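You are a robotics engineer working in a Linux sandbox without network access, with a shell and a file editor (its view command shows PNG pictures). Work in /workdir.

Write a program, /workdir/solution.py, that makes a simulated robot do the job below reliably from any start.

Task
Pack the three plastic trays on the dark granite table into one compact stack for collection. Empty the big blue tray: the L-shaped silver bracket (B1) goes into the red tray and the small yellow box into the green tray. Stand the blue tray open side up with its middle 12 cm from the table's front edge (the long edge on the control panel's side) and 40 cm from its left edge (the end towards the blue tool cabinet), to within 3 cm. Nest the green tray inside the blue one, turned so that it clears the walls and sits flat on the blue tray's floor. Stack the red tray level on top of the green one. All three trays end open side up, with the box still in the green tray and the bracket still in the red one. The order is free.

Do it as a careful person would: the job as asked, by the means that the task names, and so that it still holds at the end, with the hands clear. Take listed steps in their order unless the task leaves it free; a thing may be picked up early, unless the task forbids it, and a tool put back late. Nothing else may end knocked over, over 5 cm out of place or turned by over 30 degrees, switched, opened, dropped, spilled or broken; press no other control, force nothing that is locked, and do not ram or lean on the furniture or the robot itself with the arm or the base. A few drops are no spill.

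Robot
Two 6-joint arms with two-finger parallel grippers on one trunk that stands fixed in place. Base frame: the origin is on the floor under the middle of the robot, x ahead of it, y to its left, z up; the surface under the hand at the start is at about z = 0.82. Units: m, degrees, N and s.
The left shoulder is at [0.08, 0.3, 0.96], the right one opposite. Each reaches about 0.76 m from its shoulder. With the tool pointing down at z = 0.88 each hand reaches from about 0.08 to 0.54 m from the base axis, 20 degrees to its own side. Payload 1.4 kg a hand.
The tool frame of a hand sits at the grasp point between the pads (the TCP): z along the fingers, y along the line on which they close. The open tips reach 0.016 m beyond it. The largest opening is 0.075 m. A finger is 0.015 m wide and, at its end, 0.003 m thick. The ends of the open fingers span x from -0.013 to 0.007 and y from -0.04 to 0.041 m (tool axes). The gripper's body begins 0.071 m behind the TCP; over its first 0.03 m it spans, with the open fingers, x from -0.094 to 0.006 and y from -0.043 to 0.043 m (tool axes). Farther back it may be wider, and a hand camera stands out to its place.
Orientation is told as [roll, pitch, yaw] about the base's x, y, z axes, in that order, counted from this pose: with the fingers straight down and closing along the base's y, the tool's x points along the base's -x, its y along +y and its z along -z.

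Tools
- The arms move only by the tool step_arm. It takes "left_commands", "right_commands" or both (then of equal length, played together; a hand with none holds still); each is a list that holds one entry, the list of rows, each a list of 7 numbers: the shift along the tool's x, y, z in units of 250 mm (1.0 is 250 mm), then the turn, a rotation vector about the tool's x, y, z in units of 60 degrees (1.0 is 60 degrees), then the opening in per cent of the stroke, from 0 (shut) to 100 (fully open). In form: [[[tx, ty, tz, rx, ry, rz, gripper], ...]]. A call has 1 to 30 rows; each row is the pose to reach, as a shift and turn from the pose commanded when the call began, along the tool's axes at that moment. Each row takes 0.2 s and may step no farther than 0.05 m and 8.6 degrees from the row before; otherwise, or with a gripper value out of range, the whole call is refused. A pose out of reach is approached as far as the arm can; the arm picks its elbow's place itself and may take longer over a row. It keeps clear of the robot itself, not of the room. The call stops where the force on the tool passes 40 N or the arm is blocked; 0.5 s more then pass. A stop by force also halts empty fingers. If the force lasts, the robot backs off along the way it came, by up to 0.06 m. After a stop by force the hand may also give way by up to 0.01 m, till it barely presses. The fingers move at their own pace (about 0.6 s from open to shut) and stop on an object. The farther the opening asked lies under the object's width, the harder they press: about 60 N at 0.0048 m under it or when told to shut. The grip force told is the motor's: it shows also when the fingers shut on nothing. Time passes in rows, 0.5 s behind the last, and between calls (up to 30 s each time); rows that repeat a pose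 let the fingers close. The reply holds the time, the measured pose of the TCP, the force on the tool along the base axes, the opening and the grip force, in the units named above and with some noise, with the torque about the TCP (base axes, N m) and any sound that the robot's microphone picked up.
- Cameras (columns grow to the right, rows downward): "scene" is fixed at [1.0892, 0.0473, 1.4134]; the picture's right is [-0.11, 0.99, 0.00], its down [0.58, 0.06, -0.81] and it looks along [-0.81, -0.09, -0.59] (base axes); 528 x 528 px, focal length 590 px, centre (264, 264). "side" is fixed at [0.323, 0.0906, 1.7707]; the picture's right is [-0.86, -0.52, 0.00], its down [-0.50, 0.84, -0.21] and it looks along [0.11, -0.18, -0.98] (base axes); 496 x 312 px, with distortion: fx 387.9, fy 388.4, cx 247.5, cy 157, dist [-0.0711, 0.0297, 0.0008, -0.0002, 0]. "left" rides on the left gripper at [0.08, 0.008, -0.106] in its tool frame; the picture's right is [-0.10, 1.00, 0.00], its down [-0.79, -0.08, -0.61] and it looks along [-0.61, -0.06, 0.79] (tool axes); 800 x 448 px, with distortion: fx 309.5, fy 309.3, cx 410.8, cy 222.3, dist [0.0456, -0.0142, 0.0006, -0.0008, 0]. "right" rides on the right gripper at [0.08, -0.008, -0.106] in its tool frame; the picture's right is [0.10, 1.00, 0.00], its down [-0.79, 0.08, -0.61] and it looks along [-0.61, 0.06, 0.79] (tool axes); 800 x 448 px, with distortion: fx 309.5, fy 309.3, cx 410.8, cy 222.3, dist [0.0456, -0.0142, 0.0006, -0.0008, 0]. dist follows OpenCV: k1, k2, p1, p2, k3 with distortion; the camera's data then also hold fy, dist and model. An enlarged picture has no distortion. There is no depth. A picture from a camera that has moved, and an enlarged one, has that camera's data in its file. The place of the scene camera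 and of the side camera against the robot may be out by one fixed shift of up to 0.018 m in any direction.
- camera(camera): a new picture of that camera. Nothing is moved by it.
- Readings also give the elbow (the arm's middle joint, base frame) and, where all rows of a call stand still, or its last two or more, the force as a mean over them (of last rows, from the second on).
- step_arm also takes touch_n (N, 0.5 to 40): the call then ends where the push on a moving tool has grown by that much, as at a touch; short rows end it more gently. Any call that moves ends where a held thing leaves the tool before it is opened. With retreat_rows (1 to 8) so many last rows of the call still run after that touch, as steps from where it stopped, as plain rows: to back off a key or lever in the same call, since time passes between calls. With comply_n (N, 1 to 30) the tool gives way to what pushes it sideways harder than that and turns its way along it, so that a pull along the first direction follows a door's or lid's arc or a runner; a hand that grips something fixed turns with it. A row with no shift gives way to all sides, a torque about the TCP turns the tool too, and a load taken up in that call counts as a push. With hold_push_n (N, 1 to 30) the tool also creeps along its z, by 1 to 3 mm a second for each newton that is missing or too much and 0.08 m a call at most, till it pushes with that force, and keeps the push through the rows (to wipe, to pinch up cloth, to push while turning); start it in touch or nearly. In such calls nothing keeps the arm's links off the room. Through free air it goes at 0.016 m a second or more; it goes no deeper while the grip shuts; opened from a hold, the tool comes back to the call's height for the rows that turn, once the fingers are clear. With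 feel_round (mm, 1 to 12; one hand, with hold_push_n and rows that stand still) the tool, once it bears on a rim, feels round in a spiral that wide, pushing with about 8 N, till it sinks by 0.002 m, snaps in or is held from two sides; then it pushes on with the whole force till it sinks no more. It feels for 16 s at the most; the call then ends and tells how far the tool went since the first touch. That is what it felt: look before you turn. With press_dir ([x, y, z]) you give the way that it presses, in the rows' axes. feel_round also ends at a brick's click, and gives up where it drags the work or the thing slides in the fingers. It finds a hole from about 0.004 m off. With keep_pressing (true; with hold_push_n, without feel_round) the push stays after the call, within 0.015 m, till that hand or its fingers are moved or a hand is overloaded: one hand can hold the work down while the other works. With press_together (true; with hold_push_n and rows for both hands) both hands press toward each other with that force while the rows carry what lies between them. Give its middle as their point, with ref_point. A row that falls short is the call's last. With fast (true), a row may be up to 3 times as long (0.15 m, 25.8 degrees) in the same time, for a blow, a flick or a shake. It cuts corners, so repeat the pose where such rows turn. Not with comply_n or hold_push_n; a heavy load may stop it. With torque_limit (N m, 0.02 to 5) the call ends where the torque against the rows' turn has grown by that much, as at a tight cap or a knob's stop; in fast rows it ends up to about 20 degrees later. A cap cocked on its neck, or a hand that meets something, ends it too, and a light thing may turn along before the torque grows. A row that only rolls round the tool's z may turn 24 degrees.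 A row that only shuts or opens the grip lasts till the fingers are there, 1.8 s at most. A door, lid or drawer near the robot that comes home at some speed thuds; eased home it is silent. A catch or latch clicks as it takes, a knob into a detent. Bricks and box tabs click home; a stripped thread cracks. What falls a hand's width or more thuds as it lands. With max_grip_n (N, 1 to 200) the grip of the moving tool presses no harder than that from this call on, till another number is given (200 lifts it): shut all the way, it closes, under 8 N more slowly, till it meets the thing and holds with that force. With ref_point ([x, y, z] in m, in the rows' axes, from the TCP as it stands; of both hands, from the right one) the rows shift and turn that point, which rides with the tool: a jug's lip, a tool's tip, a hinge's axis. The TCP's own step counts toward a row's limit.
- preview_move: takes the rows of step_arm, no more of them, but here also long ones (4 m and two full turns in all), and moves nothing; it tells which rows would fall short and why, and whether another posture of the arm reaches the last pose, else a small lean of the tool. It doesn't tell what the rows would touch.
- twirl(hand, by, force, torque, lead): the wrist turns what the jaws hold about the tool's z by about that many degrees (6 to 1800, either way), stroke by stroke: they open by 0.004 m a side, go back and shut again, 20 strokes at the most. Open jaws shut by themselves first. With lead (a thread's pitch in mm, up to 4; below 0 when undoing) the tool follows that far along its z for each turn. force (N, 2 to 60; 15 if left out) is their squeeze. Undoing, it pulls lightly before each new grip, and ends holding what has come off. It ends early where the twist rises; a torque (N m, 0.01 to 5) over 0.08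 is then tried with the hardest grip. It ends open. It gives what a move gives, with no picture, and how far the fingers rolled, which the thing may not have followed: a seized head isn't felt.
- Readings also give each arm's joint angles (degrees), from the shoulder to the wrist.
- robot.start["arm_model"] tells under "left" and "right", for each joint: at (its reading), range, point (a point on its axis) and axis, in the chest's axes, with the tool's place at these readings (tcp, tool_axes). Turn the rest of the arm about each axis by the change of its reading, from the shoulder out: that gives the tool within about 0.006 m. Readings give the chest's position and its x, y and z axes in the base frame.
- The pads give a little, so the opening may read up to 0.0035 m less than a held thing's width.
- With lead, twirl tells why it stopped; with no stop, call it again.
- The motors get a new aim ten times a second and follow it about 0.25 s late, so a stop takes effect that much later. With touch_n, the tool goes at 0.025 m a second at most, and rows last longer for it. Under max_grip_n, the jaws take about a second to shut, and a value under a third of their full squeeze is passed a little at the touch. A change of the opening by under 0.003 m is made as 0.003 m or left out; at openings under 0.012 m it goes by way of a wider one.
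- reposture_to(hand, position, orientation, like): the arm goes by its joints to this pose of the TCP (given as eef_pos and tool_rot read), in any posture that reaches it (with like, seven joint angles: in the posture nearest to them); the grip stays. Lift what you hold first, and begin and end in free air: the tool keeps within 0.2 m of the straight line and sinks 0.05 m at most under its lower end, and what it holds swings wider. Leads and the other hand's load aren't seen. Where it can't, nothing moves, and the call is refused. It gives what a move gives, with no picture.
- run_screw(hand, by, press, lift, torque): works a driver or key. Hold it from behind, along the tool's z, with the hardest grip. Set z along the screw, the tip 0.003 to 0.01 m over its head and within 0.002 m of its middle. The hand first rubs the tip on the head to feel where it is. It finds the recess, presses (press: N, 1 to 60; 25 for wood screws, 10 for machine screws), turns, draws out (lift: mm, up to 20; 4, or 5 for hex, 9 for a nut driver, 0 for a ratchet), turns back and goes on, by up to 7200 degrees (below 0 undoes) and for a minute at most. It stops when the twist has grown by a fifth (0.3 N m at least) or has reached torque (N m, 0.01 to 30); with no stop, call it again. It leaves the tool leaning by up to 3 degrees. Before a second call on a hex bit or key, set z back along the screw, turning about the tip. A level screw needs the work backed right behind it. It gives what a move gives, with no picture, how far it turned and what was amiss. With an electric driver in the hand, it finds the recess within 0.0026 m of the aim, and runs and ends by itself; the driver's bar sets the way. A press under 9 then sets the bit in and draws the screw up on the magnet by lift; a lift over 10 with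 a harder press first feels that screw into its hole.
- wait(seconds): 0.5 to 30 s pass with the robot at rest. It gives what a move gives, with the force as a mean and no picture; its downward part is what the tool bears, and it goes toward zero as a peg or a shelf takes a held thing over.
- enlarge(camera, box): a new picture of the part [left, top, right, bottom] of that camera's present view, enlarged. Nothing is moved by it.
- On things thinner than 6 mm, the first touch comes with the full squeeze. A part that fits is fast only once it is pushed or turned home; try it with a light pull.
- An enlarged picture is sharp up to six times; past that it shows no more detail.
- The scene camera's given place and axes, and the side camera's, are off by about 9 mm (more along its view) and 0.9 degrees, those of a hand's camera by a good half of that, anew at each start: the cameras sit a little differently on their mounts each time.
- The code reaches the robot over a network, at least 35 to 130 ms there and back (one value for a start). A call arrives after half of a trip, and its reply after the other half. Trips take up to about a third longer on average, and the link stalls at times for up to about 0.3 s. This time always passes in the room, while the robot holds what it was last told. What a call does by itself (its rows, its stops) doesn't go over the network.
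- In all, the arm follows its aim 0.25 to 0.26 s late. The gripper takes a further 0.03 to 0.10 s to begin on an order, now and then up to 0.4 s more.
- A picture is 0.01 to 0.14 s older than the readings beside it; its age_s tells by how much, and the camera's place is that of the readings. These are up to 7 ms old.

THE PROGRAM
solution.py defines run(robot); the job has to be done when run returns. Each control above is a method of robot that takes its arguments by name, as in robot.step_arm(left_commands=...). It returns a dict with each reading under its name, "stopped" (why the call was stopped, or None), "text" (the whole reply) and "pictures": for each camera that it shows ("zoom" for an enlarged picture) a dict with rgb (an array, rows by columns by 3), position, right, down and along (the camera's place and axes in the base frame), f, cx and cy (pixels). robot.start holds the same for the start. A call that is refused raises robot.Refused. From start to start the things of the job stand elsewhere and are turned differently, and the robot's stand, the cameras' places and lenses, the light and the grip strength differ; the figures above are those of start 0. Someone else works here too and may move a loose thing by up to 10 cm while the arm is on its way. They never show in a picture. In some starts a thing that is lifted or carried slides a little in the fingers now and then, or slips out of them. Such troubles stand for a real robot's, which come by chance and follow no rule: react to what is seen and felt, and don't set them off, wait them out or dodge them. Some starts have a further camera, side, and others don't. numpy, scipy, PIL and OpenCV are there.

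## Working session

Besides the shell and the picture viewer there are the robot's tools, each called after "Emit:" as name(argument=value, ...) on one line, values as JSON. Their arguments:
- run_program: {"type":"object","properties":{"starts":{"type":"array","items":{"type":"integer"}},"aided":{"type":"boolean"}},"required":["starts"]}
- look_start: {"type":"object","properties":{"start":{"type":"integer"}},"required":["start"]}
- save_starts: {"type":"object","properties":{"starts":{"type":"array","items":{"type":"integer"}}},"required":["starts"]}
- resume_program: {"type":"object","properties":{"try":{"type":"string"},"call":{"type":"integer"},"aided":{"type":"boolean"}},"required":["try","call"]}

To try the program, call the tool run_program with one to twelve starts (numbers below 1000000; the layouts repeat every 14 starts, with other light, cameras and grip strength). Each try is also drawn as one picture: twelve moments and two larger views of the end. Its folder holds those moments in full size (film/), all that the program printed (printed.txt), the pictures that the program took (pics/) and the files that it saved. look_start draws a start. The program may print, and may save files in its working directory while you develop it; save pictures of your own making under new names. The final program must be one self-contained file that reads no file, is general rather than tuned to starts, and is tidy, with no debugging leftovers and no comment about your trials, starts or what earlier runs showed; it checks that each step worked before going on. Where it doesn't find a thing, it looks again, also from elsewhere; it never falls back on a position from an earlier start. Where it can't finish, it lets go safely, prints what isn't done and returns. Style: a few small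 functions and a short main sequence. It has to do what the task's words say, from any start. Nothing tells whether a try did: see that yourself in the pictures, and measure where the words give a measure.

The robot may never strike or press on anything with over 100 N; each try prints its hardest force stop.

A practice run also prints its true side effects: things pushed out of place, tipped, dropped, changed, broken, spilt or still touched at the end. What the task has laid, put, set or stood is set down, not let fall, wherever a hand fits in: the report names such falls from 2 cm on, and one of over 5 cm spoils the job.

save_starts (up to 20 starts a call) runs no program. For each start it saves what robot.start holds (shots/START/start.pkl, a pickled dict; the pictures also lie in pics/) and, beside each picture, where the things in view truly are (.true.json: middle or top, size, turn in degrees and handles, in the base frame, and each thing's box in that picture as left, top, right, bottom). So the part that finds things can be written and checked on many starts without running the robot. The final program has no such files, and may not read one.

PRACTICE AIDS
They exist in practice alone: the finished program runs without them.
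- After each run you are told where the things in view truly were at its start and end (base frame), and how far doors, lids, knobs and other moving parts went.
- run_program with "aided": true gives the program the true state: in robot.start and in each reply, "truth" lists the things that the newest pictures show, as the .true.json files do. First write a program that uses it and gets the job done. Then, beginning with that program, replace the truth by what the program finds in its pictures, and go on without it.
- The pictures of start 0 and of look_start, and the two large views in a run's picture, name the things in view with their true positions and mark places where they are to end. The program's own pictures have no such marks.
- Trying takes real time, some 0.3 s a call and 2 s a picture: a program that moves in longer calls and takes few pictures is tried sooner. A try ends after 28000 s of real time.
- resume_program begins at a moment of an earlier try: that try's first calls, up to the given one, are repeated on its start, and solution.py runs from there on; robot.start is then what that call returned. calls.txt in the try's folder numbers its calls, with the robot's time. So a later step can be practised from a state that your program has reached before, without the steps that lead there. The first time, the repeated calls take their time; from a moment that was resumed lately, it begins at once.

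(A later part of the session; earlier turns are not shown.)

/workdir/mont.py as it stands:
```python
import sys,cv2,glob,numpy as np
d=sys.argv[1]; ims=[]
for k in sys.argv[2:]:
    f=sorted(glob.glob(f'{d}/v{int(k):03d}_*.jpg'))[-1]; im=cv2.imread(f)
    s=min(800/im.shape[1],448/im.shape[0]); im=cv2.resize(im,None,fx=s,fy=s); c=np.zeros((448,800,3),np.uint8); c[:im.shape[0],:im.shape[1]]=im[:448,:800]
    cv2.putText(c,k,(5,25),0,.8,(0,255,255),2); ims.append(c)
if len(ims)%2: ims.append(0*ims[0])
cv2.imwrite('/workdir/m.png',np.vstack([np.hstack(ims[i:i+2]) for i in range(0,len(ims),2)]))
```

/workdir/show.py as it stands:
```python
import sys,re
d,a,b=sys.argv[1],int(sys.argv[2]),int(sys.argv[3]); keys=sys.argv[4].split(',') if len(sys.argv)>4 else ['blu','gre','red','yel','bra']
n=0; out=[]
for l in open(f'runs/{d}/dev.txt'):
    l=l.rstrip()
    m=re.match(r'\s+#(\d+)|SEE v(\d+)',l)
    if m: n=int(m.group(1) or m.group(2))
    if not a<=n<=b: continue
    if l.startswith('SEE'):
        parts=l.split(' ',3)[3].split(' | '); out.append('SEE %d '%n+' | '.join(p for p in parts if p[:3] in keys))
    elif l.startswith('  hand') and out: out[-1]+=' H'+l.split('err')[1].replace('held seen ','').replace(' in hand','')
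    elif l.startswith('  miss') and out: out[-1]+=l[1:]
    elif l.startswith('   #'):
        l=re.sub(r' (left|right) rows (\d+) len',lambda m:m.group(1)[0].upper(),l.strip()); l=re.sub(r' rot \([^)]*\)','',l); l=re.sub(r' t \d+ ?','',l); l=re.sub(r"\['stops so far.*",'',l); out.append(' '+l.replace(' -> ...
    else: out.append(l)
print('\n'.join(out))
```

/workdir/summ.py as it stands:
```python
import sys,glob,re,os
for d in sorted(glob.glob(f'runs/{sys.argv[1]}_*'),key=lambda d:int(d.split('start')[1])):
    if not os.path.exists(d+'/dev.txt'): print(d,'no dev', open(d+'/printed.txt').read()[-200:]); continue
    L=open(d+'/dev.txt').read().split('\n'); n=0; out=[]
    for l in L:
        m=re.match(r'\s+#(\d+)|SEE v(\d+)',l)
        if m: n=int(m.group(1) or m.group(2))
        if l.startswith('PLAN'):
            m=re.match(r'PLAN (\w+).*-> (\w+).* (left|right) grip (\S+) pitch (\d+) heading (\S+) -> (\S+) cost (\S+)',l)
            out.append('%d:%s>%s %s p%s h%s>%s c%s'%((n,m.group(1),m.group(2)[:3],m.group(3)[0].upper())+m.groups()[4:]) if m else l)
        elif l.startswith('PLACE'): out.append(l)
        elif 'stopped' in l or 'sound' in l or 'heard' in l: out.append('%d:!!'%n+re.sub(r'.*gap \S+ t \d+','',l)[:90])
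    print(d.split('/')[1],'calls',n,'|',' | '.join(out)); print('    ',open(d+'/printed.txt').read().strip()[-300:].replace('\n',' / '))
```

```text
truly, at the start (base frame, m): angle bracket middle [0.578, 0.076, 0.831], turned -90.0 degrees; reject tray middle [0.463, 0.262, 0.837], turned -129.0 degrees; stylus box middle [0.575, -0.014, 0.832], turned 0.0 degrees; pass tray middle [0.437, -0.248, 0.837], turned -44.0 degrees; incoming tray middle [0.545, 0.048, 0.834], turned -90.0 degrees; granite table middle [0.95, -0.38, 0.755], turned -90.0 degrees; program dial middle [0.64, -0.244, 0.852], turned to 0.0 degrees (shut 0.0, open 150.0); minus y key middle [0.646, -0.328, 0.847], slid to -0.0 (shut 0.0, open 0.003); speed dial middle [0.64, -0.178, 0.852], turned to 75.0 degrees (shut 0.0, open 150.0); down key middle [0.654, -0.404, 0.847], slid to -0.0 (shut 0.0, open 0.003); minus x key middle [0.676, -0.298, 0.847], slid to -0.0 (shut 0.0, open 0.003); plus x key middle [0.676, -0.358, 0.847], slid to -0.0 (shut 0.0, open 0.003); park key middle [0.654, -0.45, 0.847], slid to -0.0 (shut 0.0, open 0.003); plus y key middle [0.706, -0.328, 0.847], slid to -0.0 (shut 0.0, open 0.003); back light switch middle [0.706, -0.24, 0.846], turned to -11.0 degrees (shut -11.0, open 11.0); run key middle [0.654, -0.49, 0.847], slid to -0.0 (shut 0.0, open 0.003)
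truly, at the end (base frame, m): angle bracket middle [0.475, 0.038, 0.87], turned -91.0 degrees; reject tray middle [0.469, 0.044, 0.876], turned 179.0 degrees; stylus box middle [0.469, 0.047, 0.836], turned -1.0 degrees; pass tray middle [0.469, 0.048, 0.841], turned -90.0 degrees; incoming tray middle [0.467, 0.045, 0.834], turned -90.0 degrees; granite table middle [0.95, -0.38, 0.755], turned -90.0 degrees; minus y key middle [0.646, -0.328, 0.847], slid to -0.0 (shut 0.0, open 0.003); down key middle [0.654, -0.404, 0.847], slid to -0.0 (shut 0.0, open 0.003); park key middle [0.654, -0.45, 0.847], slid to -0.0 (shut 0.0, open 0.003); program dial middle [0.64, -0.244, 0.852], turned to 0.0 degrees (shut 0.0, open 150.0); run key middle [0.654, -0.49, 0.847], slid to -0.0 (shut 0.0, open 0.003); plus x key middle [0.676, -0.358, 0.847], slid to -0.0 (shut 0.0, open 0.003); minus x key middle [0.676, -0.298, 0.847], slid to -0.0 (shut 0.0, open 0.003); up key middle [0.701, -0.404, 0.847], slid to -0.0 (shut 0.0, open 0.003); speed dial middle [0.64, -0.178, 0.852], turned to 75.0 degrees (shut 0.0, open 150.0); zero key middle [0.701, -0.45, 0.847], slid to -0.0 (shut 0.0, open 0.003)
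truly, parts that move: program dial turns from 0 (shut) to 150 (open) degrees: 0 at the start, 0 to 0 on the way, 0 at the end; minus y key slides from 0 (shut) to 3 (open) mm: -0 at the start, -0 to -0 on the way, -0 at the end; speed dial turns from 0 (shut) to 150 (open) degrees: 75 at the start, 75 to 75 on the way, 75 at the end; down key slides from 0 (shut) to 3 (open) mm: -0 at the start, -0 to -0 on the way, -0 at the end; minus x key slides from 0 (shut) to 3 (open) mm: -0 at the start, -0 to -0 on the way, -0 at the end; plus x key slides from 0 (shut) to 3 (open) mm: -0 at the start, -0 to -0 on the way, -0 at the end; park key slides from 0 (shut) to 3 (open) mm: -0 at the start, -0 to -0 on the way, -0 at the end; plus y key slides from 0 (shut) to 3 (open) mm: -0 at the start, -0 to -0 on the way, -0 at the end
The trays are stacked.

start 6: the program ran to its end; ended at 176 s after 127 calls; force stops 0; side effects: none; picture: runs/009_start6/film.png
truly, at the start (base frame, m): angle bracket middle [0.632, -0.025, 0.831], turned -90.0 degrees; reject tray middle [0.499, 0.166, 0.837], turned 124.0 degrees; stylus box middle [0.629, -0.115, 0.832], turned 0.0 degrees; pass tray middle [0.518, -0.331, 0.837], turned 20.0 degrees; incoming tray middle [0.599, -0.053, 0.834], turned -90.0 degrees; granite table middle [0.95, -0.48, 0.755], turned -90.0 degrees; speed dial middle [0.64, -0.278, 0.852], turned to 75.0 degrees (shut 0.0, open 150.0); program dial middle [0.64, -0.344, 0.852], turned to 0.0 degrees (shut 0.0, open 150.0); minus y key middle [0.646, -0.428, 0.847], slid to -0.0 (shut 0.0, open 0.003); minus x key middle [0.676, -0.398, 0.847], slid to -0.0 (shut 0.0, open 0.003); dome light switch middle [0.706, -0.305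, 0.846], turned to -11.0 degrees (shut -11.0, open 11.0); back light switch middle [0.706, -0.34, 0.846], turned to -11.0 degrees (shut -11.0, open 11.0); ring light switch middle [0.706, -0.27, 0.846], turned to 11.0 degrees (shut -11.0, open 11.0); plus x key middle [0.676, -0.458, 0.847], slid to -0.0 (shut 0.0, open 0.003); down key middle [0.654, -0.504, 0.847], slid to -0.0 (shut 0.0, open 0.003); plus y key middle [0.706, -0.428, 0.847], slid to -0.0 (shut 0.0, open 0.003)
truly, at the end (base frame, m): angle bracket middle [0.475, -0.047, 0.87], turned 1.0 degrees; reject tray middle [0.467, -0.051, 0.876], turned 179.0 degrees; stylus box middle [0.468, -0.049, 0.836], turned 89.0 degrees; pass tray middle [0.467, -0.051, 0.841], turned 89.0 degrees; incoming tray middle [0.466, -0.053, 0.834], turned -91.0 degrees; granite table middle [0.95, -0.48, 0.755], turned -90.0 degrees; program dial middle [0.64, -0.344, 0.852], turned to 0.0 degrees (shut 0.0, open 150.0); minus y key middle [0.646, -0.428, 0.847], slid to -0.0 (shut 0.0, open 0.003); speed dial middle [0.64, -0.278, 0.852], turned to 75.0 degrees (shut 0.0, open 150.0); minus x key middle [0.676, -0.398, 0.847], slid to -0.0 (shut 0.0, open 0.003); down key middle [0.654, -0.504, 0.847], slid to -0.0 (shut 0.0, open 0.003); plus x key middle [0.676, -0.458, 0.847], slid to -0.0 (shut 0.0, open 0.003); park key middle [0.654, -0.55, 0.847], slid to -0.0 (shut 0.0, open 0.003); back light switch middle [0.706, -0.34, 0.846], turned to -11.0 degrees (shut -11.0, open 11.0); plus y key middle [0.706, -0.428, 0.847], slid to -0.0 (shut 0.0, open 0.003); dome light switch middle [0.706, -0.305, 0.846], turned to -11.0 degrees (shut -11.0, open 11.0)
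truly, parts that move: speed dial turns from 0 (shut) to 150 (open) degrees: 75 at the start, 75 to 75 on the way, 75 at the end; program dial turns from 0 (shut) to 150 (open) degrees: 0 at the start, 0 to 0 on the way, 0 at the end; minus y key slides from 0 (shut) to 3 (open) mm: -0 at the start, -0 to -0 on the way, -0 at the end; minus x key slides from 0 (shut) to 3 (open) mm: -0 at the start, -0 to -0 on the way, -0 at the end; dome light switch turns from -11 (shut) to 11 (open) degrees: -11 at the start, -11 to -11 on the way, -11 at the end; back light switch turns from -11 (shut) to 11 (open) degrees: -11 at the start, -11 to -11 on the way, -11 at the end; ring light switch turns from -11 (shut) to 11 (open) degrees: 11 at the start, 11 to 11 on the way, 11 at the end; plus x key slides from 0 (shut) to 3 (open) mm: -0 at the start, -0 to -0 on the way, -0 at the end
The trays are stacked.

start 7: the program ran to its end; ended at 64 s after 34 calls; force stops 0; side effects: none; picture: runs/009_start7/film.png
truly, at the start (base frame, m): angle bracket middle [0.569, -0.041, 0.831], turned -90.0 degrees; reject tray middle [0.47, 0.185, 0.837], turned 0.0 degrees; stylus box middle [0.566, -0.131, 0.832], turned 0.0 degrees; pass tray middle [0.481, -0.322, 0.837], turned -11.0 degrees; incoming tray middle [0.536, -0.069, 0.834], turned -90.0 degrees; granite table middle [0.95, -0.48, 0.755], turned -90.0 degrees; speed dial middle [0.64, -0.278, 0.852], turned to 75.0 degrees (shut 0.0, open 150.0); program dial middle [0.64, -0.344, 0.852], turned to 0.0 degrees (shut 0.0, open 150.0); minus y key middle [0.646, -0.428, 0.847], slid to -0.0 (shut 0.0, open 0.003); minus x key middle [0.676, -0.398, 0.847], slid to -0.0 (shut 0.0, open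 0.003); dome light switch middle [0.706, -0.305, 0.846], turned to -11.0 degrees (shut -11.0, open 11.0); back light switch middle [0.706, -0.34, 0.846], turned to -11.0 degrees (shut -11.0, open 11.0); ring light switch middle [0.706, -0.27, 0.846], turned to 11.0 degrees (shut -11.0, open 11.0); plus x key middle [0.676, -0.458, 0.847], slid to -0.0 (shut 0.0, open 0.003); down key middle [0.654, -0.504, 0.847], slid to -0.0 (shut 0.0, open 0.003); plus y key middle [0.706, -0.428, 0.847], slid to -0.0 (shut 0.0, open 0.003)
truly, at the end (base frame, m): angle bracket middle [0.569, -0.041, 0.831], turned -90.0 degrees; reject tray middle [0.47, 0.185, 0.837], turned 0.0 degrees; stylus box middle [0.566, -0.131, 0.832], turned 0.0 degrees; pass tray middle [0.481, -0.322, 0.837], turned -11.0 degrees; incoming tray middle [0.536, -0.069, 0.834], turned -90.0 degrees; granite table middle [0.95, -0.48, 0.755], turned -90.0 degrees; program dial middle [0.64, -0.344, 0.852], turned to 0.0 degrees (shut 0.0, open 150.0); speed dial middle [0.64, -0.278, 0.852], turned to 75.0 degrees (shut 0.0, open 150.0); minus y key middle [0.646, -0.428, 0.847], slid to -0.0 (shut 0.0, open 0.003); minus x key middle [0.676, -0.398, 0.847], slid to -0.0 (shut 0.0, open 0.003); down key middle [0.654, -0.504, 0.847], slid to -0.0 (shut 0.0, open 0.003); plus x key middle [0.676, -0.458, 0.847], slid to -0.0 (shut 0.0, open 0.003); park key middle [0.654, -0.55, 0.847], slid to -0.0 (shut 0.0, open 0.003); back light switch middle [0.706, -0.34, 0.846], turned to -11.0 degrees (shut -11.0, open 11.0); plus y key middle [0.706, -0.428, 0.847], slid to -0.0 (shut 0.0, open 0.003); dome light switch middle [0.706, -0.305, 0.846], turned to -11.0 degrees (shut -11.0, open 11.0)
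truly, parts that move: speed dial turns from 0 (shut) to 150 (open) degrees: 75 at the start, 75 to 75 on the way, 75 at the end; program dial turns from 0 (shut) to 150 (open) degrees: 0 at the start, 0 to 0 on the way, 0 at the end; minus y key slides from 0 (shut) to 3 (open) mm: -0 at the start, -0 to -0 on the way, -0 at the end; minus x key slides from 0 (shut) to 3 (open) mm: -0 at the start, -0 to -0 on the way, -0 at the end; dome light switch turns from -11 (shut) to 11 (open) degrees: -11 at the start, -11 to -11 on the way, -11 at the end; back light switch turns from -11 (shut) to 11 (open) degrees: -11 at the start, -11 to -11 on the way, -11 at the end; ring light switch turns from -11 (shut) to 11 (open) degrees: 11 at the start, 11 to 11 on the way, 11 at the end; plus x key slides from 0 (shut) to 3 (open) mm: -0 at the start, -0 to -0 on the way, -0 at the end
untimeError('repeats')
                         ^^^^^^^^^^^^^^^^^^^^^^^^^^^^^
RuntimeError: repeats

start 8: the program ran to its end; ended at 175 s after 126 calls; force stops 0; side effects: none; picture: runs/009_start8/film.png
truly, at the start (base frame, m): angle bracket middle [0.621, 0.002, 0.831], turned -90.0 degrees; reject tray middle [0.474, 0.158, 0.837], turned -17.0 degrees; stylus box middle [0.618, -0.088, 0.832], turned 0.0 degrees; pass tray middle [0.535, -0.336, 0.837], turned 13.0 degrees; incoming tray middle [0.588, -0.026, 0.834], turned -90.0 degrees; granite table middle [1.0, -0.48, 0.755], turned -90.0 degrees; speed dial middle [0.69, -0.278, 0.852], turned to 75.0 degrees (shut 0.0, open 150.0); program dial middle [0.69, -0.344, 0.852], turned to 0.0 degrees (shut 0.0, open 150.0); minus y key middle [0.696, -0.428, 0.847], slid to -0.0 (shut 0.0, open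 0.003); minus x key middle [0.726, -0.398, 0.847], slid to -0.0 (shut 0.0, open 0.003); dome light switch middle [0.756, -0.305, 0.846], turned to -11.0 degrees (shut -11.0, open 11.0); ring light switch middle [0.756, -0.27, 0.846], turned to 11.0 degrees (shut -11.0, open 11.0); back light switch middle [0.756, -0.34, 0.846], turned to -11.0 degrees (shut -11.0, open 11.0); plus x key middle [0.726, -0.458, 0.847], slid to -0.0 (shut 0.0, open 0.003); down key middle [0.704, -0.504, 0.847], slid to -0.0 (shut 0.0, open 0.003); plus y key middle [0.756, -0.428, 0.847], slid to -0.0 (shut 0.0, open 0.003)
truly, at the end (base frame, m): angle bracket middle [0.531, -0.054, 0.87], turned -90.0 degrees; reject tray middle [0.521, -0.047, 0.876], turned -1.0 degrees; stylus box middle [0.523, -0.045, 0.836], turned 89.0 degrees; pass tray middle [0.521, -0.047, 0.841], turned 89.0 degrees; incoming tray middle [0.52, -0.048, 0.834], turned -90.0 degrees; granite table middle [1.0, -0.48, 0.755], turned -90.0 degrees; program dial middle [0.69, -0.344, 0.852], turned to 0.0 degrees (shut 0.0, open 150.0); minus y key middle [0.696, -0.428, 0.847], slid to -0.0 (shut 0.0, open 0.003); speed dial middle [0.69, -0.278, 0.852], turned to 75.0 degrees (shut 0.0, open 150.0); down key middle [0.704, -0.504, 0.847], slid to -0.0 (shut 0.0, open 0.003); minus x key middle [0.726, -0.398, 0.847], slid to -0.0 (shut 0.0, open 0.003); plus x key middle [0.726, -0.458, 0.847], slid to -0.0 (shut 0.0, open 0.003); park key middle [0.704, -0.55, 0.847], slid to -0.0 (shut 0.0, open 0.003); back light switch middle [0.756, -0.34, 0.846], turned to -11.0 degrees (shut -11.0, open 11.0); plus y key middle [0.756, -0.428, 0.847], slid to -0.0 (shut 0.0, open 0.003)
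truly, parts that move: speed dial turns from 0 (shut) to 150 (open) degrees: 75 at the start, 75 to 75 on the way, 75 at the end; program dial turns from 0 (shut) to 150 (open) degrees: 0 at the start, 0 to 0 on the way, 0 at the end; minus y key slides from 0 (shut) to 3 (open) mm: -0 at the start, -0 to -0 on the way, -0 at the end; minus x key slides from 0 (shut) to 3 (open) mm: -0 at the start, -0 to -0 on the way, -0 at the end; dome light switch turns from -11 (shut) to 11 (open) degrees: -11 at the start, -11 to -11 on the way, -11 at the end; ring light switch turns from -11 (shut) to 11 (open) degrees: 11 at the start, 11 to 11 on the way, 11 at the end; back light switch turns from -11 (shut) to 11 (open) degrees: -11 at the start, -11 to -11 on the way, -11 at the end; plus x key slides from 0 (shut) to 3 (open) mm: -0 at the start, -0 to -0 on the way, -0 at the end
The trays are stacked.

start 9: the program ran to its end; ended at 185 s after 136 calls; force stops 0; side effects: none; picture: runs/009_start9/film.png
truly, at the start (base frame, m): angle bracket middle [0.604, 0.083, 0.831], turned -90.0 degrees; reject tray middle [0.518, 0.272, 0.837], turned -157.0 degrees; stylus box middle [0.601, -0.007, 0.832], turned 0.0 degrees; pass tray middle [0.46, -0.193, 0.837], turned 14.0 degrees; incoming tray middle [0.571, 0.055, 0.834], turned -90.0 degrees; granite table middle [0.95, -0.43, 0.755], turned -90.0 degrees; program dial middle [0.64, -0.294, 0.852], turned to 0.0 degrees (shut 0.0, open 150.0); speed dial middle [0.64, -0.228, 0.852], turned to 75.0 degrees (shut 0.0, open 150.0); minus y key middle [0.646, -0.378, 0.847], slid to -0.0 (shut 0.0, open 0.003); minus x key middle [0.676, -0.348, 0.847], slid to -0.0 (shut 0.0,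 open 0.003); plus x key middle [0.676, -0.408, 0.847], slid to -0.0 (shut 0.0, open 0.003); down key middle [0.654, -0.454, 0.847], slid to -0.0 (shut 0.0, open 0.003); back light switch middle [0.706, -0.29, 0.846], turned to -11.0 degrees (shut -11.0, open 11.0); dome light switch middle [0.706, -0.255, 0.846], turned to -11.0 degrees (shut -11.0, open 11.0); plus y key middle [0.706, -0.378, 0.847], slid to -0.0 (shut 0.0, open 0.003); ring light switch middle [0.706, -0.22, 0.846], turned to 11.0 degrees (shut -11.0, open 11.0)
truly, at the end (base frame, m): angle bracket middle [0.481, -0.002, 0.87], turned 3.0 degrees; reject tray middle [0.472, -0.003, 0.876], turned -180.0 degrees; stylus box middle [0.472, -0.002, 0.836], turned 90.0 degrees; pass tray middle [0.472, -0.003, 0.841], turned 90.0 degrees; incoming tray middle [0.47, -0.003, 0.834], turned -90.0 degrees; granite table middle [0.95, -0.43, 0.755], turned -90.0 degrees; program dial middle [0.64, -0.294, 0.852], turned to 0.0 degrees (shut 0.0, open 150.0); minus y key middle [0.646, -0.378, 0.847], slid to -0.0 (shut 0.0, open 0.003); speed dial middle [0.64, -0.228, 0.852], turned to 75.0 degrees (shut 0.0, open 150.0); down key middle [0.654, -0.454, 0.847], slid to -0.0 (shut 0.0, open 0.003); minus x key middle [0.676, -0.348, 0.847], slid to -0.0 (shut 0.0, open 0.003); plus x key middle [0.676, -0.408, 0.847], slid to -0.0 (shut 0.0, open 0.003); park key middle [0.654, -0.5, 0.847], slid to -0.0 (shut 0.0, open 0.003); run key middle [0.654, -0.54, 0.847], slid to -0.0 (shut 0.0, open 0.003); plus y key middle [0.706, -0.378, 0.847], slid to -0.0 (shut 0.0, open 0.003); back light switch middle [0.706, -0.29, 0.846], turned to -11.0 degrees (shut -11.0, open 11.0)
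truly, parts that move: program dial turns from 0 (shut) to 150 (open) degrees: 0 at the start, 0 to 0 on the way, 0 at the end; speed dial turns from 0 (shut) to 150 (open) degrees: 75 at the start, 75 to 75 on the way, 75 at the end; minus y key slides from 0 (shut) to 3 (open) mm: -0 at the start, -0 to -0 on the way, -0 at the end; minus x key slides from 0 (shut) to 3 (open) mm: -0 at the start, -0 to -0 on the way, -0 at the end; plus x key slides from 0 (shut) to 3 (open) mm: -0 at the start, -0 to -0 on the way, -0 at the end; down key slides from 0 (shut) to 3 (open) mm: -0 at the start, -0 to -0 on the way, -0 at the end; back light switch turns from -11 (shut) to 11 (open) degrees: -11 at the start, -11 to -11 on the way, -11 at the end; dome light switch turns from -11 (shut) to 11 (open) degrees: -11 at the start, -11 to -11 on the way, -11 at the end
The trays are stacked.

start 10: the program ran to its end; ended at 173 s after 127 calls; force stops 0; side effects: none; picture: runs/009_start10/film.png
truly, at the start (base frame, m): angle bracket middle [0.589, 0.063, 0.831], turned -90.0 degrees; reject tray middle [0.51, 0.28, 0.837], turned 69.0 degrees; stylus box middle [0.586, -0.027, 0.832], turned 0.0 degrees; pass tray middle [0.466, -0.184, 0.837], turned 128.0 degrees; incoming tray middle [0.556, 0.035, 0.834], turned -90.0 degrees; granite table middle [0.9, -0.38, 0.755], turned -90.0 degrees; program dial middle [0.59, -0.244, 0.852], turned to 0.0 degrees (shut 0.0, open 150.0); minus y key middle [0.596, -0.328, 0.847], slid to -0.0 (shut 0.0, open 0.003); speed dial middle [0.59, -0.178, 0.852], turned to 75.0 degrees (shut 0.0, open 150.0); minus x key middle [0.626, -0.298, 0.847], slid to -0.0 (shut 0.0, open 0.003); down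 key middle [0.604, -0.404, 0.847], slid to -0.0 (shut 0.0, open 0.003); park key middle [0.604, -0.45, 0.847], slid to -0.0 (shut 0.0, open 0.003); plus y key middle [0.656, -0.328, 0.847], slid to -0.0 (shut 0.0, open 0.003); back light switch middle [0.656, -0.24, 0.846], turned to -11.0 degrees (shut -11.0, open 11.0); up key middle [0.651, -0.404, 0.847], slid to -0.0 (shut 0.0, open 0.003); dome light switch middle [0.656, -0.205, 0.846], turned to -11.0 degrees (shut -11.0, open 11.0)
truly, at the end (base frame, m): angle bracket middle [0.426, 0.035, 0.87], turned -91.0 degrees; reject tray middle [0.417, 0.041, 0.876], turned -1.0 degrees; stylus box middle [0.416, 0.043, 0.836], turned -1.0 degrees; pass tray middle [0.415, 0.045, 0.841], turned 90.0 degrees; incoming tray middle [0.415, 0.045, 0.834], turned -90.0 degrees; granite table middle [0.9, -0.38, 0.755], turned -90.0 degrees; minus y key middle [0.596, -0.328, 0.847], slid to -0.0 (shut 0.0, open 0.003); down key middle [0.604, -0.404, 0.847], slid to -0.0 (shut 0.0, open 0.003); program dial middle [0.59, -0.244, 0.852], turned to 0.0 degrees (shut 0.0, open 150.0); park key middle [0.604, -0.45, 0.847], slid to -0.0 (shut 0.0, open 0.003); plus x key middle [0.626, -0.358, 0.847], slid to -0.0 (shut 0.0, open 0.003); minus x key middle [0.626, -0.298, 0.847], slid to -0.0 (shut 0.0, open 0.003); run key middle [0.604, -0.49, 0.847], slid to -0.0 (shut 0.0, open 0.003); speed dial middle [0.59, -0.178, 0.852], turned to 75.0 degrees (shut 0.0, open 150.0); up key middle [0.651, -0.404, 0.847], slid to -0.0 (shut 0.0, open 0.003); plus y key middle [0.656, -0.328, 0.847], slid to -0.0 (shut 0.0, open 0.003)
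truly, parts that move: program dial turns from 0 (shut) to 150 (open) degrees: 0 at the start, 0 to 0 on the way, 0 at the end; minus y key slides from 0 (shut) to 3 (open) mm: -0 at the start, -0 to -0 on the way, -0 at the end; speed dial turns from 0 (shut) to 150 (open) degrees: 75 at the start, 75 to 75 on the way, 75 at the end; minus x key slides from 0 (shut) to 3 (open) mm: -0 at the start, -0 to -0 on the way, -0 at the end; down key slides from 0 (shut) to 3 (open) mm: -0 at the start, -0 to -0 on the way, -0 at the end; park key slides from 0 (shut) to 3 (open) mm: -0 at the start, -0 to -0 on the way, -0 at the end; plus y key slides from 0 (shut) to 3 (open) mm: -0 at the start, -0 to -0 on the way, -0 at the end; back light switch turns from -11 (shut) to 11 (open) degrees: -11 at the start, -11 to -11 on the way, -11 at the end
The trays are stacked.

start 11: the program ran to its end; ended at 171 s after 128 calls; force stops 0; side effects: none; picture: runs/009_start11/film.png
truly, at the start (base frame, m): angle bracket middle [0.61, -0.004, 0.831], turned -90.0 degrees; reject tray middle [0.556, 0.221, 0.837], turned 133.0 degrees; stylus box middle [0.607, -0.094, 0.832], turned 0.0 degrees; pass tray middle [0.478, -0.22, 0.837], turned -147.0 degrees; incoming tray middle [0.577, -0.032, 0.834], turned -90.0 degrees; granite table middle [0.95, -0.43, 0.755], turned -90.0 degrees; program dial middle [0.64, -0.294, 0.852], turned to 0.0 degrees (shut 0.0, open 150.0); speed dial middle [0.64, -0.228, 0.852], turned to 75.0 degrees (shut 0.0, open 150.0); minus y key middle [0.646, -0.378, 0.847], slid to -0.0 (shut 0.0, open 0.003); minus x key middle [0.676, -0.348, 0.847], slid to -0.0 (shut 0.0, open 0.003); plus x key middle [0.676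, -0.408, 0.847], slid to -0.0 (shut 0.0, open 0.003); down key middle [0.654, -0.454, 0.847], slid to -0.0 (shut 0.0, open 0.003); back light switch middle [0.706, -0.29, 0.846], turned to -11.0 degrees (shut -11.0, open 11.0); dome light switch middle [0.706, -0.255, 0.846], turned to -11.0 degrees (shut -11.0, open 11.0); plus y key middle [0.706, -0.378, 0.847], slid to -0.0 (shut 0.0, open 0.003); ring light switch middle [0.706, -0.22, 0.846], turned to 11.0 degrees (shut -11.0, open 11.0)
truly, at the end (base frame, m): angle bracket middle [0.479, 0.001, 0.87], turned 0.0 degrees; reject tray middle [0.469, -0.004, 0.876], turned 180.0 degrees; stylus box middle [0.469, -0.001, 0.836], turned 88.0 degrees; pass tray middle [0.468, -0.003, 0.841], turned -91.0 degrees; incoming tray middle [0.47, -0.004, 0.834], turned -91.0 degrees; granite table middle [0.95, -0.43, 0.755], turned -90.0 degrees; minus y key middle [0.646, -0.378, 0.847], slid to -0.0 (shut 0.0, open 0.003); program dial middle [0.64, -0.294, 0.852], turned to 0.0 degrees (shut 0.0, open 150.0); down key middle [0.654, -0.454, 0.847], slid to -0.0 (shut 0.0, open 0.003); speed dial middle [0.64, -0.228, 0.852], turned to 75.0 degrees (shut 0.0, open 150.0); minus x key middle [0.676, -0.348, 0.847], slid to -0.0 (shut 0.0, open 0.003); plus x key middle [0.676, -0.408, 0.847], slid to -0.0 (shut 0.0, open 0.003); park key middle [0.654, -0.5, 0.847], slid to -0.0 (shut 0.0, open 0.003); run key middle [0.654, -0.54, 0.847], slid to -0.0 (shut 0.0, open 0.003); plus y key middle [0.706, -0.378, 0.847], slid to -0.0 (shut 0.0, open 0.003); up key middle [0.701, -0.454, 0.847], slid to -0.0 (shut 0.0, open 0.003)
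truly, parts that move: program dial turns from 0 (shut) to 150 (open) degrees: 0 at the start, 0 to 0 on the way, 0 at the end; speed dial turns from 0 (shut) to 150 (open) degrees: 75 at the start, 75 to 75 on the way, 75 at the end; minus y key slides from 0 (shut) to 3 (open) mm: -0 at the start, -0 to -0 on the way, -0 at the end; minus x key slides from 0 (shut) to 3 (open) mm: -0 at the start, -0 to -0 on the way, -0 at the end; plus x key slides from 0 (shut) to 3 (open) mm: -0 at the start, -0 to -0 on the way, -0 at the end; down key slides from 0 (shut) to 3 (open) mm: -0 at the start, -0 to -0 on the way, -0 at the end; back light switch turns from -11 (shut) to 11 (open) degrees: -11 at the start, -11 to -11 on the way, -11 at the end; dome light switch turns from -11 (shut) to 11 (open) degrees: -11 at the start, -11 to -11 on the way, -11 at the end
The trays are stacked.

start 12: the program ran to its end; ended at 177 s after 132 calls; force stops 0; side effects: none; picture: runs/009_start12/film.png
truly, at the start (base frame, m): angle bracket middle [0.601, -0.067, 0.831], turned -90.0 degrees; reject tray middle [0.545, 0.174, 0.837], turned -18.0 degrees; stylus box middle [0.598, -0.157, 0.832], turned 0.0 degrees; pass tray middle [0.511, -0.319, 0.837], turned 0.0 degrees; incoming tray middle [0.568, -0.095, 0.834], turned -90.0 degrees; granite table middle [1.0, -0.48, 0.755], turned -90.0 degrees; speed dial middle [0.69, -0.278, 0.852], turned to 75.0 degrees (shut 0.0, open 150.0); program dial middle [0.69, -0.344, 0.852], turned to 0.0 degrees (shut 0.0, open 150.0); minus y key middle [0.696, -0.428, 0.847], slid to -0.0 (shut 0.0, open 0.003); minus x key middle [0.726, -0.398, 0.847], slid to -0.0 (shut 0.0, open 0.003); dome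 light switch middle [0.756, -0.305, 0.846], turned to -11.0 degrees (shut -11.0, open 11.0); back light switch middle [0.756, -0.34, 0.846], turned to -11.0 degrees (shut -11.0, open 11.0); ring light switch middle [0.756, -0.27, 0.846], turned to 11.0 degrees (shut -11.0, open 11.0); plus x key middle [0.726, -0.458, 0.847], slid to -0.0 (shut 0.0, open 0.003); down key middle [0.704, -0.504, 0.847], slid to -0.0 (shut 0.0, open 0.003); plus y key middle [0.756, -0.428, 0.847], slid to -0.0 (shut 0.0, open 0.003)
truly, at the end (base frame, m): angle bracket middle [0.524, -0.059, 0.87], turned -90.0 degrees; reject tray middle [0.511, -0.052, 0.876], turned 0.0 degrees; stylus box middle [0.514, -0.049, 0.836], turned 89.0 degrees; pass tray middle [0.513, -0.051, 0.841], turned 90.0 degrees; incoming tray middle [0.516, -0.052, 0.834], turned -90.0 degrees; granite table middle [1.0, -0.48, 0.755], turned -90.0 degrees; program dial middle [0.69, -0.344, 0.852], turned to 0.0 degrees (shut 0.0, open 150.0); speed dial middle [0.69, -0.278, 0.852], turned to 75.0 degrees (shut 0.0, open 150.0); minus y key middle [0.696, -0.428, 0.847], slid to -0.0 (shut 0.0, open 0.003); minus x key middle [0.726, -0.398, 0.847], slid to -0.0 (shut 0.0, open 0.003); down key middle [0.704, -0.504, 0.847], slid to -0.0 (shut 0.0, open 0.003); plus x key middle [0.726, -0.458, 0.847], slid to -0.0 (shut 0.0, open 0.003); park key middle [0.704, -0.55, 0.847], slid to -0.0 (shut 0.0, open 0.003); back light switch middle [0.756, -0.34, 0.846], turned to -11.0 degrees (shut -11.0, open 11.0); dome light switch middle [0.756, -0.305, 0.846], turned to -11.0 degrees (shut -11.0, open 11.0); plus y key middle [0.756, -0.428, 0.847], slid to -0.0 (shut 0.0, open 0.003)
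truly, parts that move: speed dial turns from 0 (shut) to 150 (open) degrees: 75 at the start, 75 to 75 on the way, 75 at the end; program dial turns from 0 (shut) to 150 (open) degrees: 0 at the start, 0 to 0 on the way, 0 at the end; minus y key slides from 0 (shut) to 3 (open) mm: -0 at the start, -0 to -0 on the way, -0 at the end; minus x key slides from 0 (shut) to 3 (open) mm: -0 at the start, -0 to -0 on the way, -0 at the end; dome light switch turns from -11 (shut) to 11 (open) degrees: -11 at the start, -11 to -11 on the way, -11 at the end; back light switch turns from -11 (shut) to 11 (open) degrees: -11 at the start, -11 to -11 on the way, -11 at the end; ring light switch turns from -11 (shut) to 11 (open) degrees: 11 at the start, 11 to 11 on the way, 11 at the end; plus x key slides from 0 (shut) to 3 (open) mm: -0 at the start, -0 to -0 on the way, -0 at the end
The trays are stacked.

start 13: the program ran to its end; ended at 169 s after 130 calls; force stops 0; side effects: none; picture: runs/009_start13/film.png
truly, at the start (base frame, m): angle bracket middle [0.619, 0.044, 0.831], turned -90.0 degrees; reject tray middle [0.528, 0.302, 0.837], turned -29.0 degrees; stylus box middle [0.616, -0.046, 0.832], turned 0.0 degrees; pass tray middle [0.529, -0.184, 0.837], turned 87.0 degrees; incoming tray middle [0.586, 0.016, 0.834], turned -90.0 degrees; granite table middle [0.95, -0.43, 0.755], turned -90.0 degrees; program dial middle [0.64, -0.294, 0.852], turned to 0.0 degrees (shut 0.0, open 150.0); speed dial middle [0.64, -0.228, 0.852], turned to 75.0 degrees (shut 0.0, open 150.0); minus y key middle [0.646, -0.378, 0.847], slid to -0.0 (shut 0.0, open 0.003); minus x key middle [0.676, -0.348, 0.847], slid to -0.0 (shut 0.0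, open 0.003); plus x key middle [0.676, -0.408, 0.847], slid to -0.0 (shut 0.0, open 0.003); down key middle [0.654, -0.454, 0.847], slid to -0.0 (shut 0.0, open 0.003); back light switch middle [0.706, -0.29, 0.846], turned to -11.0 degrees (shut -11.0, open 11.0); dome light switch middle [0.706, -0.255, 0.846], turned to -11.0 degrees (shut -11.0, open 11.0); plus y key middle [0.706, -0.378, 0.847], slid to -0.0 (shut 0.0, open 0.003); ring light switch middle [0.706, -0.22, 0.846], turned to 11.0 degrees (shut -11.0, open 11.0)
truly, at the end (base frame, m): angle bracket middle [0.482, 0.005, 0.87], turned 1.0 degrees; reject tray middle [0.47, -0.001, 0.876], turned 1.0 degrees; stylus box middle [0.471, -0.002, 0.836], turned -1.0 degrees; pass tray middle [0.47, 0.001, 0.841], turned 90.0 degrees; incoming tray middle [0.469, 0.0, 0.834], turned -90.0 degrees; granite table middle [0.95, -0.43, 0.755], turned -90.0 degrees; minus y key middle [0.646, -0.378, 0.847], slid to -0.0 (shut 0.0, open 0.003); program dial middle [0.64, -0.294, 0.852], turned to 0.0 degrees (shut 0.0, open 150.0); down key middle [0.654, -0.454, 0.847], slid to -0.0 (shut 0.0, open 0.003); speed dial middle [0.64, -0.228, 0.852], turned to 75.0 degrees (shut 0.0, open 150.0); minus x key middle [0.676, -0.348, 0.847], slid to -0.0 (shut 0.0, open 0.003); plus x key middle [0.676, -0.408, 0.847], slid to -0.0 (shut 0.0, open 0.003); park key middle [0.654, -0.5, 0.847], slid to -0.0 (shut 0.0, open 0.003); run key middle [0.654, -0.54, 0.847], slid to -0.0 (shut 0.0, open 0.003); plus y key middle [0.706, -0.378, 0.847], slid to -0.0 (shut 0.0, open 0.003); up key middle [0.701, -0.454, 0.847], slid to -0.0 (shut 0.0, open 0.003)
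truly, parts that move: program dial turns from 0 (shut) to 150 (open) degrees: 0 at the start, 0 to 0 on the way, 0 at the end; speed dial turns from 0 (shut) to 150 (open) degrees: 75 at the start, 75 to 75 on the way, 75 at the end; minus y key slides from 0 (shut) to 3 (open) mm: -0 at the start, -0 to -0 on the way, -0 at the end; minus x key slides from 0 (shut) to 3 (open) mm: -0 at the start, -0 to -0 on the way, -0 at the end; plus x key slides from 0 (shut) to 3 (open) mm: -0 at the start, -0 to -0 on the way, -0 at the end; down key slides from 0 (shut) to 3 (open) mm: -0 at the start, -0 to -0 on the way, -0 at the end; back light switch turns from -11 (shut) to 11 (open) degrees: -11 at the start, -11 to -11 on the way, -11 at the end; dome light switch turns from -11 (shut) to 11 (open) degrees: -11 at the start, -11 to -11 on the way, -11 at the end
The trays are stacked.
```

```bash
cd /workdir; python3 summ.py 009 | grep -v "are stacked" | cut -c1-330; python3 show.py 009_start7 5 20 blu,gre,red | cut -c1-220; python3 mont.py runs/009_start7 10 12
```

```text
009_start2 calls 126 | PLACE (517,-5,820) 90.0 (7,-5) | 10:blue>Non L p25 h0>-0 c12.4 | 32:bracket>red L p35 h0>20 c15.7 | 54:yellow>gre R p25 h0>27 c13.7 | 75:green>blu R p15 h27>0 c11.3 | 102:red>gre L p25 h20>0 c11.0
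009_start3 calls 127 | PLACE (467,-1,820) 90.2 (7,-1) | 10:blue>Non R p25 h0>0 c12.1 | 32:bracket>red L p25 h-90>39 c12.4 | 55:yellow>gre R p15 h-0>-33 c11.1 | 76:green>blu R p25 h57>-0 c12.1 | 103:red>gre L p15 h39>0 c9.7
009_start4 calls 130 | PLACE (521,-52,820) 90.0 (11,-2) | 10:blue>Non R p25 h0>-0 c12.2 | 33:bracket>red L p45 h-1>-25 c19.9 | 55:yellow>gre R p25 h-1>38 c15.6 | 76:green>blu R p15 h-52>-1 c9.9 | 100:red>gre L p35 h-25>-91 c12.9
009_start5 calls 128 | PLACE (467,48,820) 90.5 (7,-2) | 10:blue>Non L p15 h0>0 c10.4 | 32:bracket>red L p15 h-89>-39 c10.9 | 53:yellow>gre R p25 h1>46 c12.4 | 75:green>blu R p15 h46>1 c12.0 | 101:red>gre L p15 h-39>-90 c9.2
009_start6 calls 127 | PLACE (467,-52,820) 89.2 (7,-2) | 10:blue>Non R p25 h-0>-1 c11.7 | 32:bracket>red L p25 h-91>-56 c12.8 | 53:yellow>gre R p15 h-1>20 c11.9 | 74:green>blu R p15 h-71>-1 c10.0 | 100:red>gre L p15 h-56>-1 c13.1
009_start7 calls 34 | PLACE (467,-305,820) 89.8 (7,-255) | 10:blue>Non R p35 h-0>-0 c12.2 | 18:blue>Non R p35 h-0>-0 c12.2 | 26:blue>Non R p35 h-0>-0 c12.2
     untimeError('repeats') /                          ^^^^^^^^^^^^^^^^^^^^^^^^^^^^^ / RuntimeError: repeats
009_start8 calls 126 | PLACE (518,-48,820) 90.0 (8,2) | 10:blue>Non R p25 h0>-0 c12.2 | 32:bracket>red L p35 h-0>-17 c15.6 | 55:yellow>gre R p25 h-0>14 c13.1 | 76:green>blu R p15 h-76>-0 c10.9 | 99:red>gre L p25 h-17>-1 c11.7
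009_start9 calls 136 | PLACE (469,-6,820) 90.2 (9,-6) | 10:blue>Non L p25 h-0>0 c11.3 | 32:bracket>red L p25 h-90>23 c12.5 | 55:yellow>gre R p15 h-2>14 c10.7 | 76:green>blu R p15 h-76>0 c10.8 | 106:red>gre L p15 h23>-0 c9.8
009_start10 calls 127 | PLACE (414,45,820) 90.5 (4,-5) | 10:blue>Non L p15 h0>0 c10.2 | 34:bracket>red L p15 h-90>-20 c10.6 | 55:yellow>gre R p15 h0>38 c11.3 | 76:green>blu R p15 h38>-0 c10.7 | 103:red>gre L p15 h-20>-90 c9.1
009_start11 calls 128 | PLACE (470,-4,820) 90.0 (10,-4) | 10:blue>Non R p25 h0>-0 c11.9 | 32:bracket>red L p25 h-91>-47 c13.0 | 53:yellow>gre R p15 h0>33 c11.8 | 74:green>blu R p15 h-57>-1 c10.1 | 101:red>gre L p35 h-47>-1 c12.8
009_start12 calls 132 | PLACE (517,-54,820) 89.5 (7,-4) | 10:blue>Non R p15 h0>-1 c10.9 | 35:bracket>red L p45 h-0>-18 c19.8 | 57:yellow>gre R p25 h0>-1 c12.8 | 78:green>blu R p15 h-90>-0 c11.1 | 105:red>gre L p25 h-18>0 c12.5
009_start13 calls 130 | PLACE (466,-1,820) 90.2 (6,-1) | 10:blue>Non L p25 h0>0 c12.1 | 32:bracket>red L p25 h-90>-29 c12.4 | 53:yellow>gre R p15 h0>-3 c14.2 | 74:green>blu R p15 h-3>0 c9.9 | 101:red>gre L p15 h-29>0 c10.8
SEE 5 blu* (538,-71,0) -90 t0 e(2,-2,0)-0 T0 | gre* (481,-325,0) -11 t0 e(0,-3,0)0 T0 | red* (472,187,0) -0 t0 e(2,2,0)-0 T0
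 #6L 138 g100(401,241,1020) F (-3,0,-3) 75.0 miss (0,-2,-2)
SEE 7 blu (538,-71,0) -90 t0 e(2,-2,0)-0 T0 | gre (481,-325,0) -11 t0 e(0,-3,0)0 T0 | red (472,187,0) -0 t0 e(2,2,0)-0 T0 H (-1,-2,-2) (-2,6,2)
PLACE (467,-305,820) 89.8 (7,-255)
 #8L 140 g100(362,372,1036) F (5,2,3) 75.0 miss (2,0,4)
SEE 9 blu* (538,-71,0) -90 t0 e(2,-2,0)-0 T0 | gre* (481,-325,0) -11 t0 e(0,-3,0)0 T0 | red* (472,187,0) -0 t0 e(2,2,0)-0 T0
SEE 10 blu* (538,-71,0) -90 t0 e(2,-2,0)-0 T0 | gre* (481,-325,0) -11 t0 e(-0,-3,0)-0 T0 | red (472,187,0) -0 t0 e(2,2,0)-0 T0
PLAN blue tray -> None right grip (-94,-6,27) pitch 35 heading -0 -> -0 cost 12.2 0.3s
 #11R 433 g36(492,23,919) F (-4,-5,-1) 27.3 miss (-2,2,1)
SEE 12 blu (538,-71,0) -90 t0 e(2,-2,0)-0 T0 | gre (481,-325,0) -11 t0 e(-0,-3,0)-0 T0 | red (472,187,0) -0 t0 e(2,2,0)-0 T0 H (-0,2,-3) (1,3,2)
 #13R 56 g36(453,24,948) F (4,4,1) 27.3 miss (1,1,-1)
SEE 15 blu* (538,-71,0) -90 t0 e(2,-2,0)-0 T0 | gre* (481,-325,0) -11 t0 e(-0,-3,0)-0 T0 | red (472,187,0) -0 t0 e(2,2,0)-0 T0 H (-0,2,-3) (1,3,2)
 #16R 414 g100(360,-372,1033) F (-2,1,-2) 75.0 miss (-0,0,0)
SEE 17 blu* (538,-71,0) -90 t0 e(2,-2,0)-0 T0 | gre* (481,-325,0) -11 t0 e(0,-3,0)0 T0 | red* (472,187,0) -0 t0 e(2,2,0)-0 T0
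SEE 18 blu* (538,-71,0) -90 t0 e(2,-2,0)-0 T0 | gre* (481,-325,0) -11 t0 e(-0,-3,0)-0 T0 | red (472,187,0) -0 t0 e(2,2,0)-0 T0
PLAN blue tray -> None right grip (-94,-6,27) pitch 35 heading -0 -> -0 cost 12.2 0.3s
 #19R 433 g36(494,21,920) F (-3,-4,0) 27.0 miss (0,-0,3)
SEE 20 blu (538,-71,0) -90 t0 e(2,-2,0)-0 T0 | gre (481,-325,0) -11 t0 e(-0,-3,0)-0 T0 | red (472,187,0) -0 t0 e(2,2,0)-0 T0 H (-0,2,-3) (1,3,2)
```

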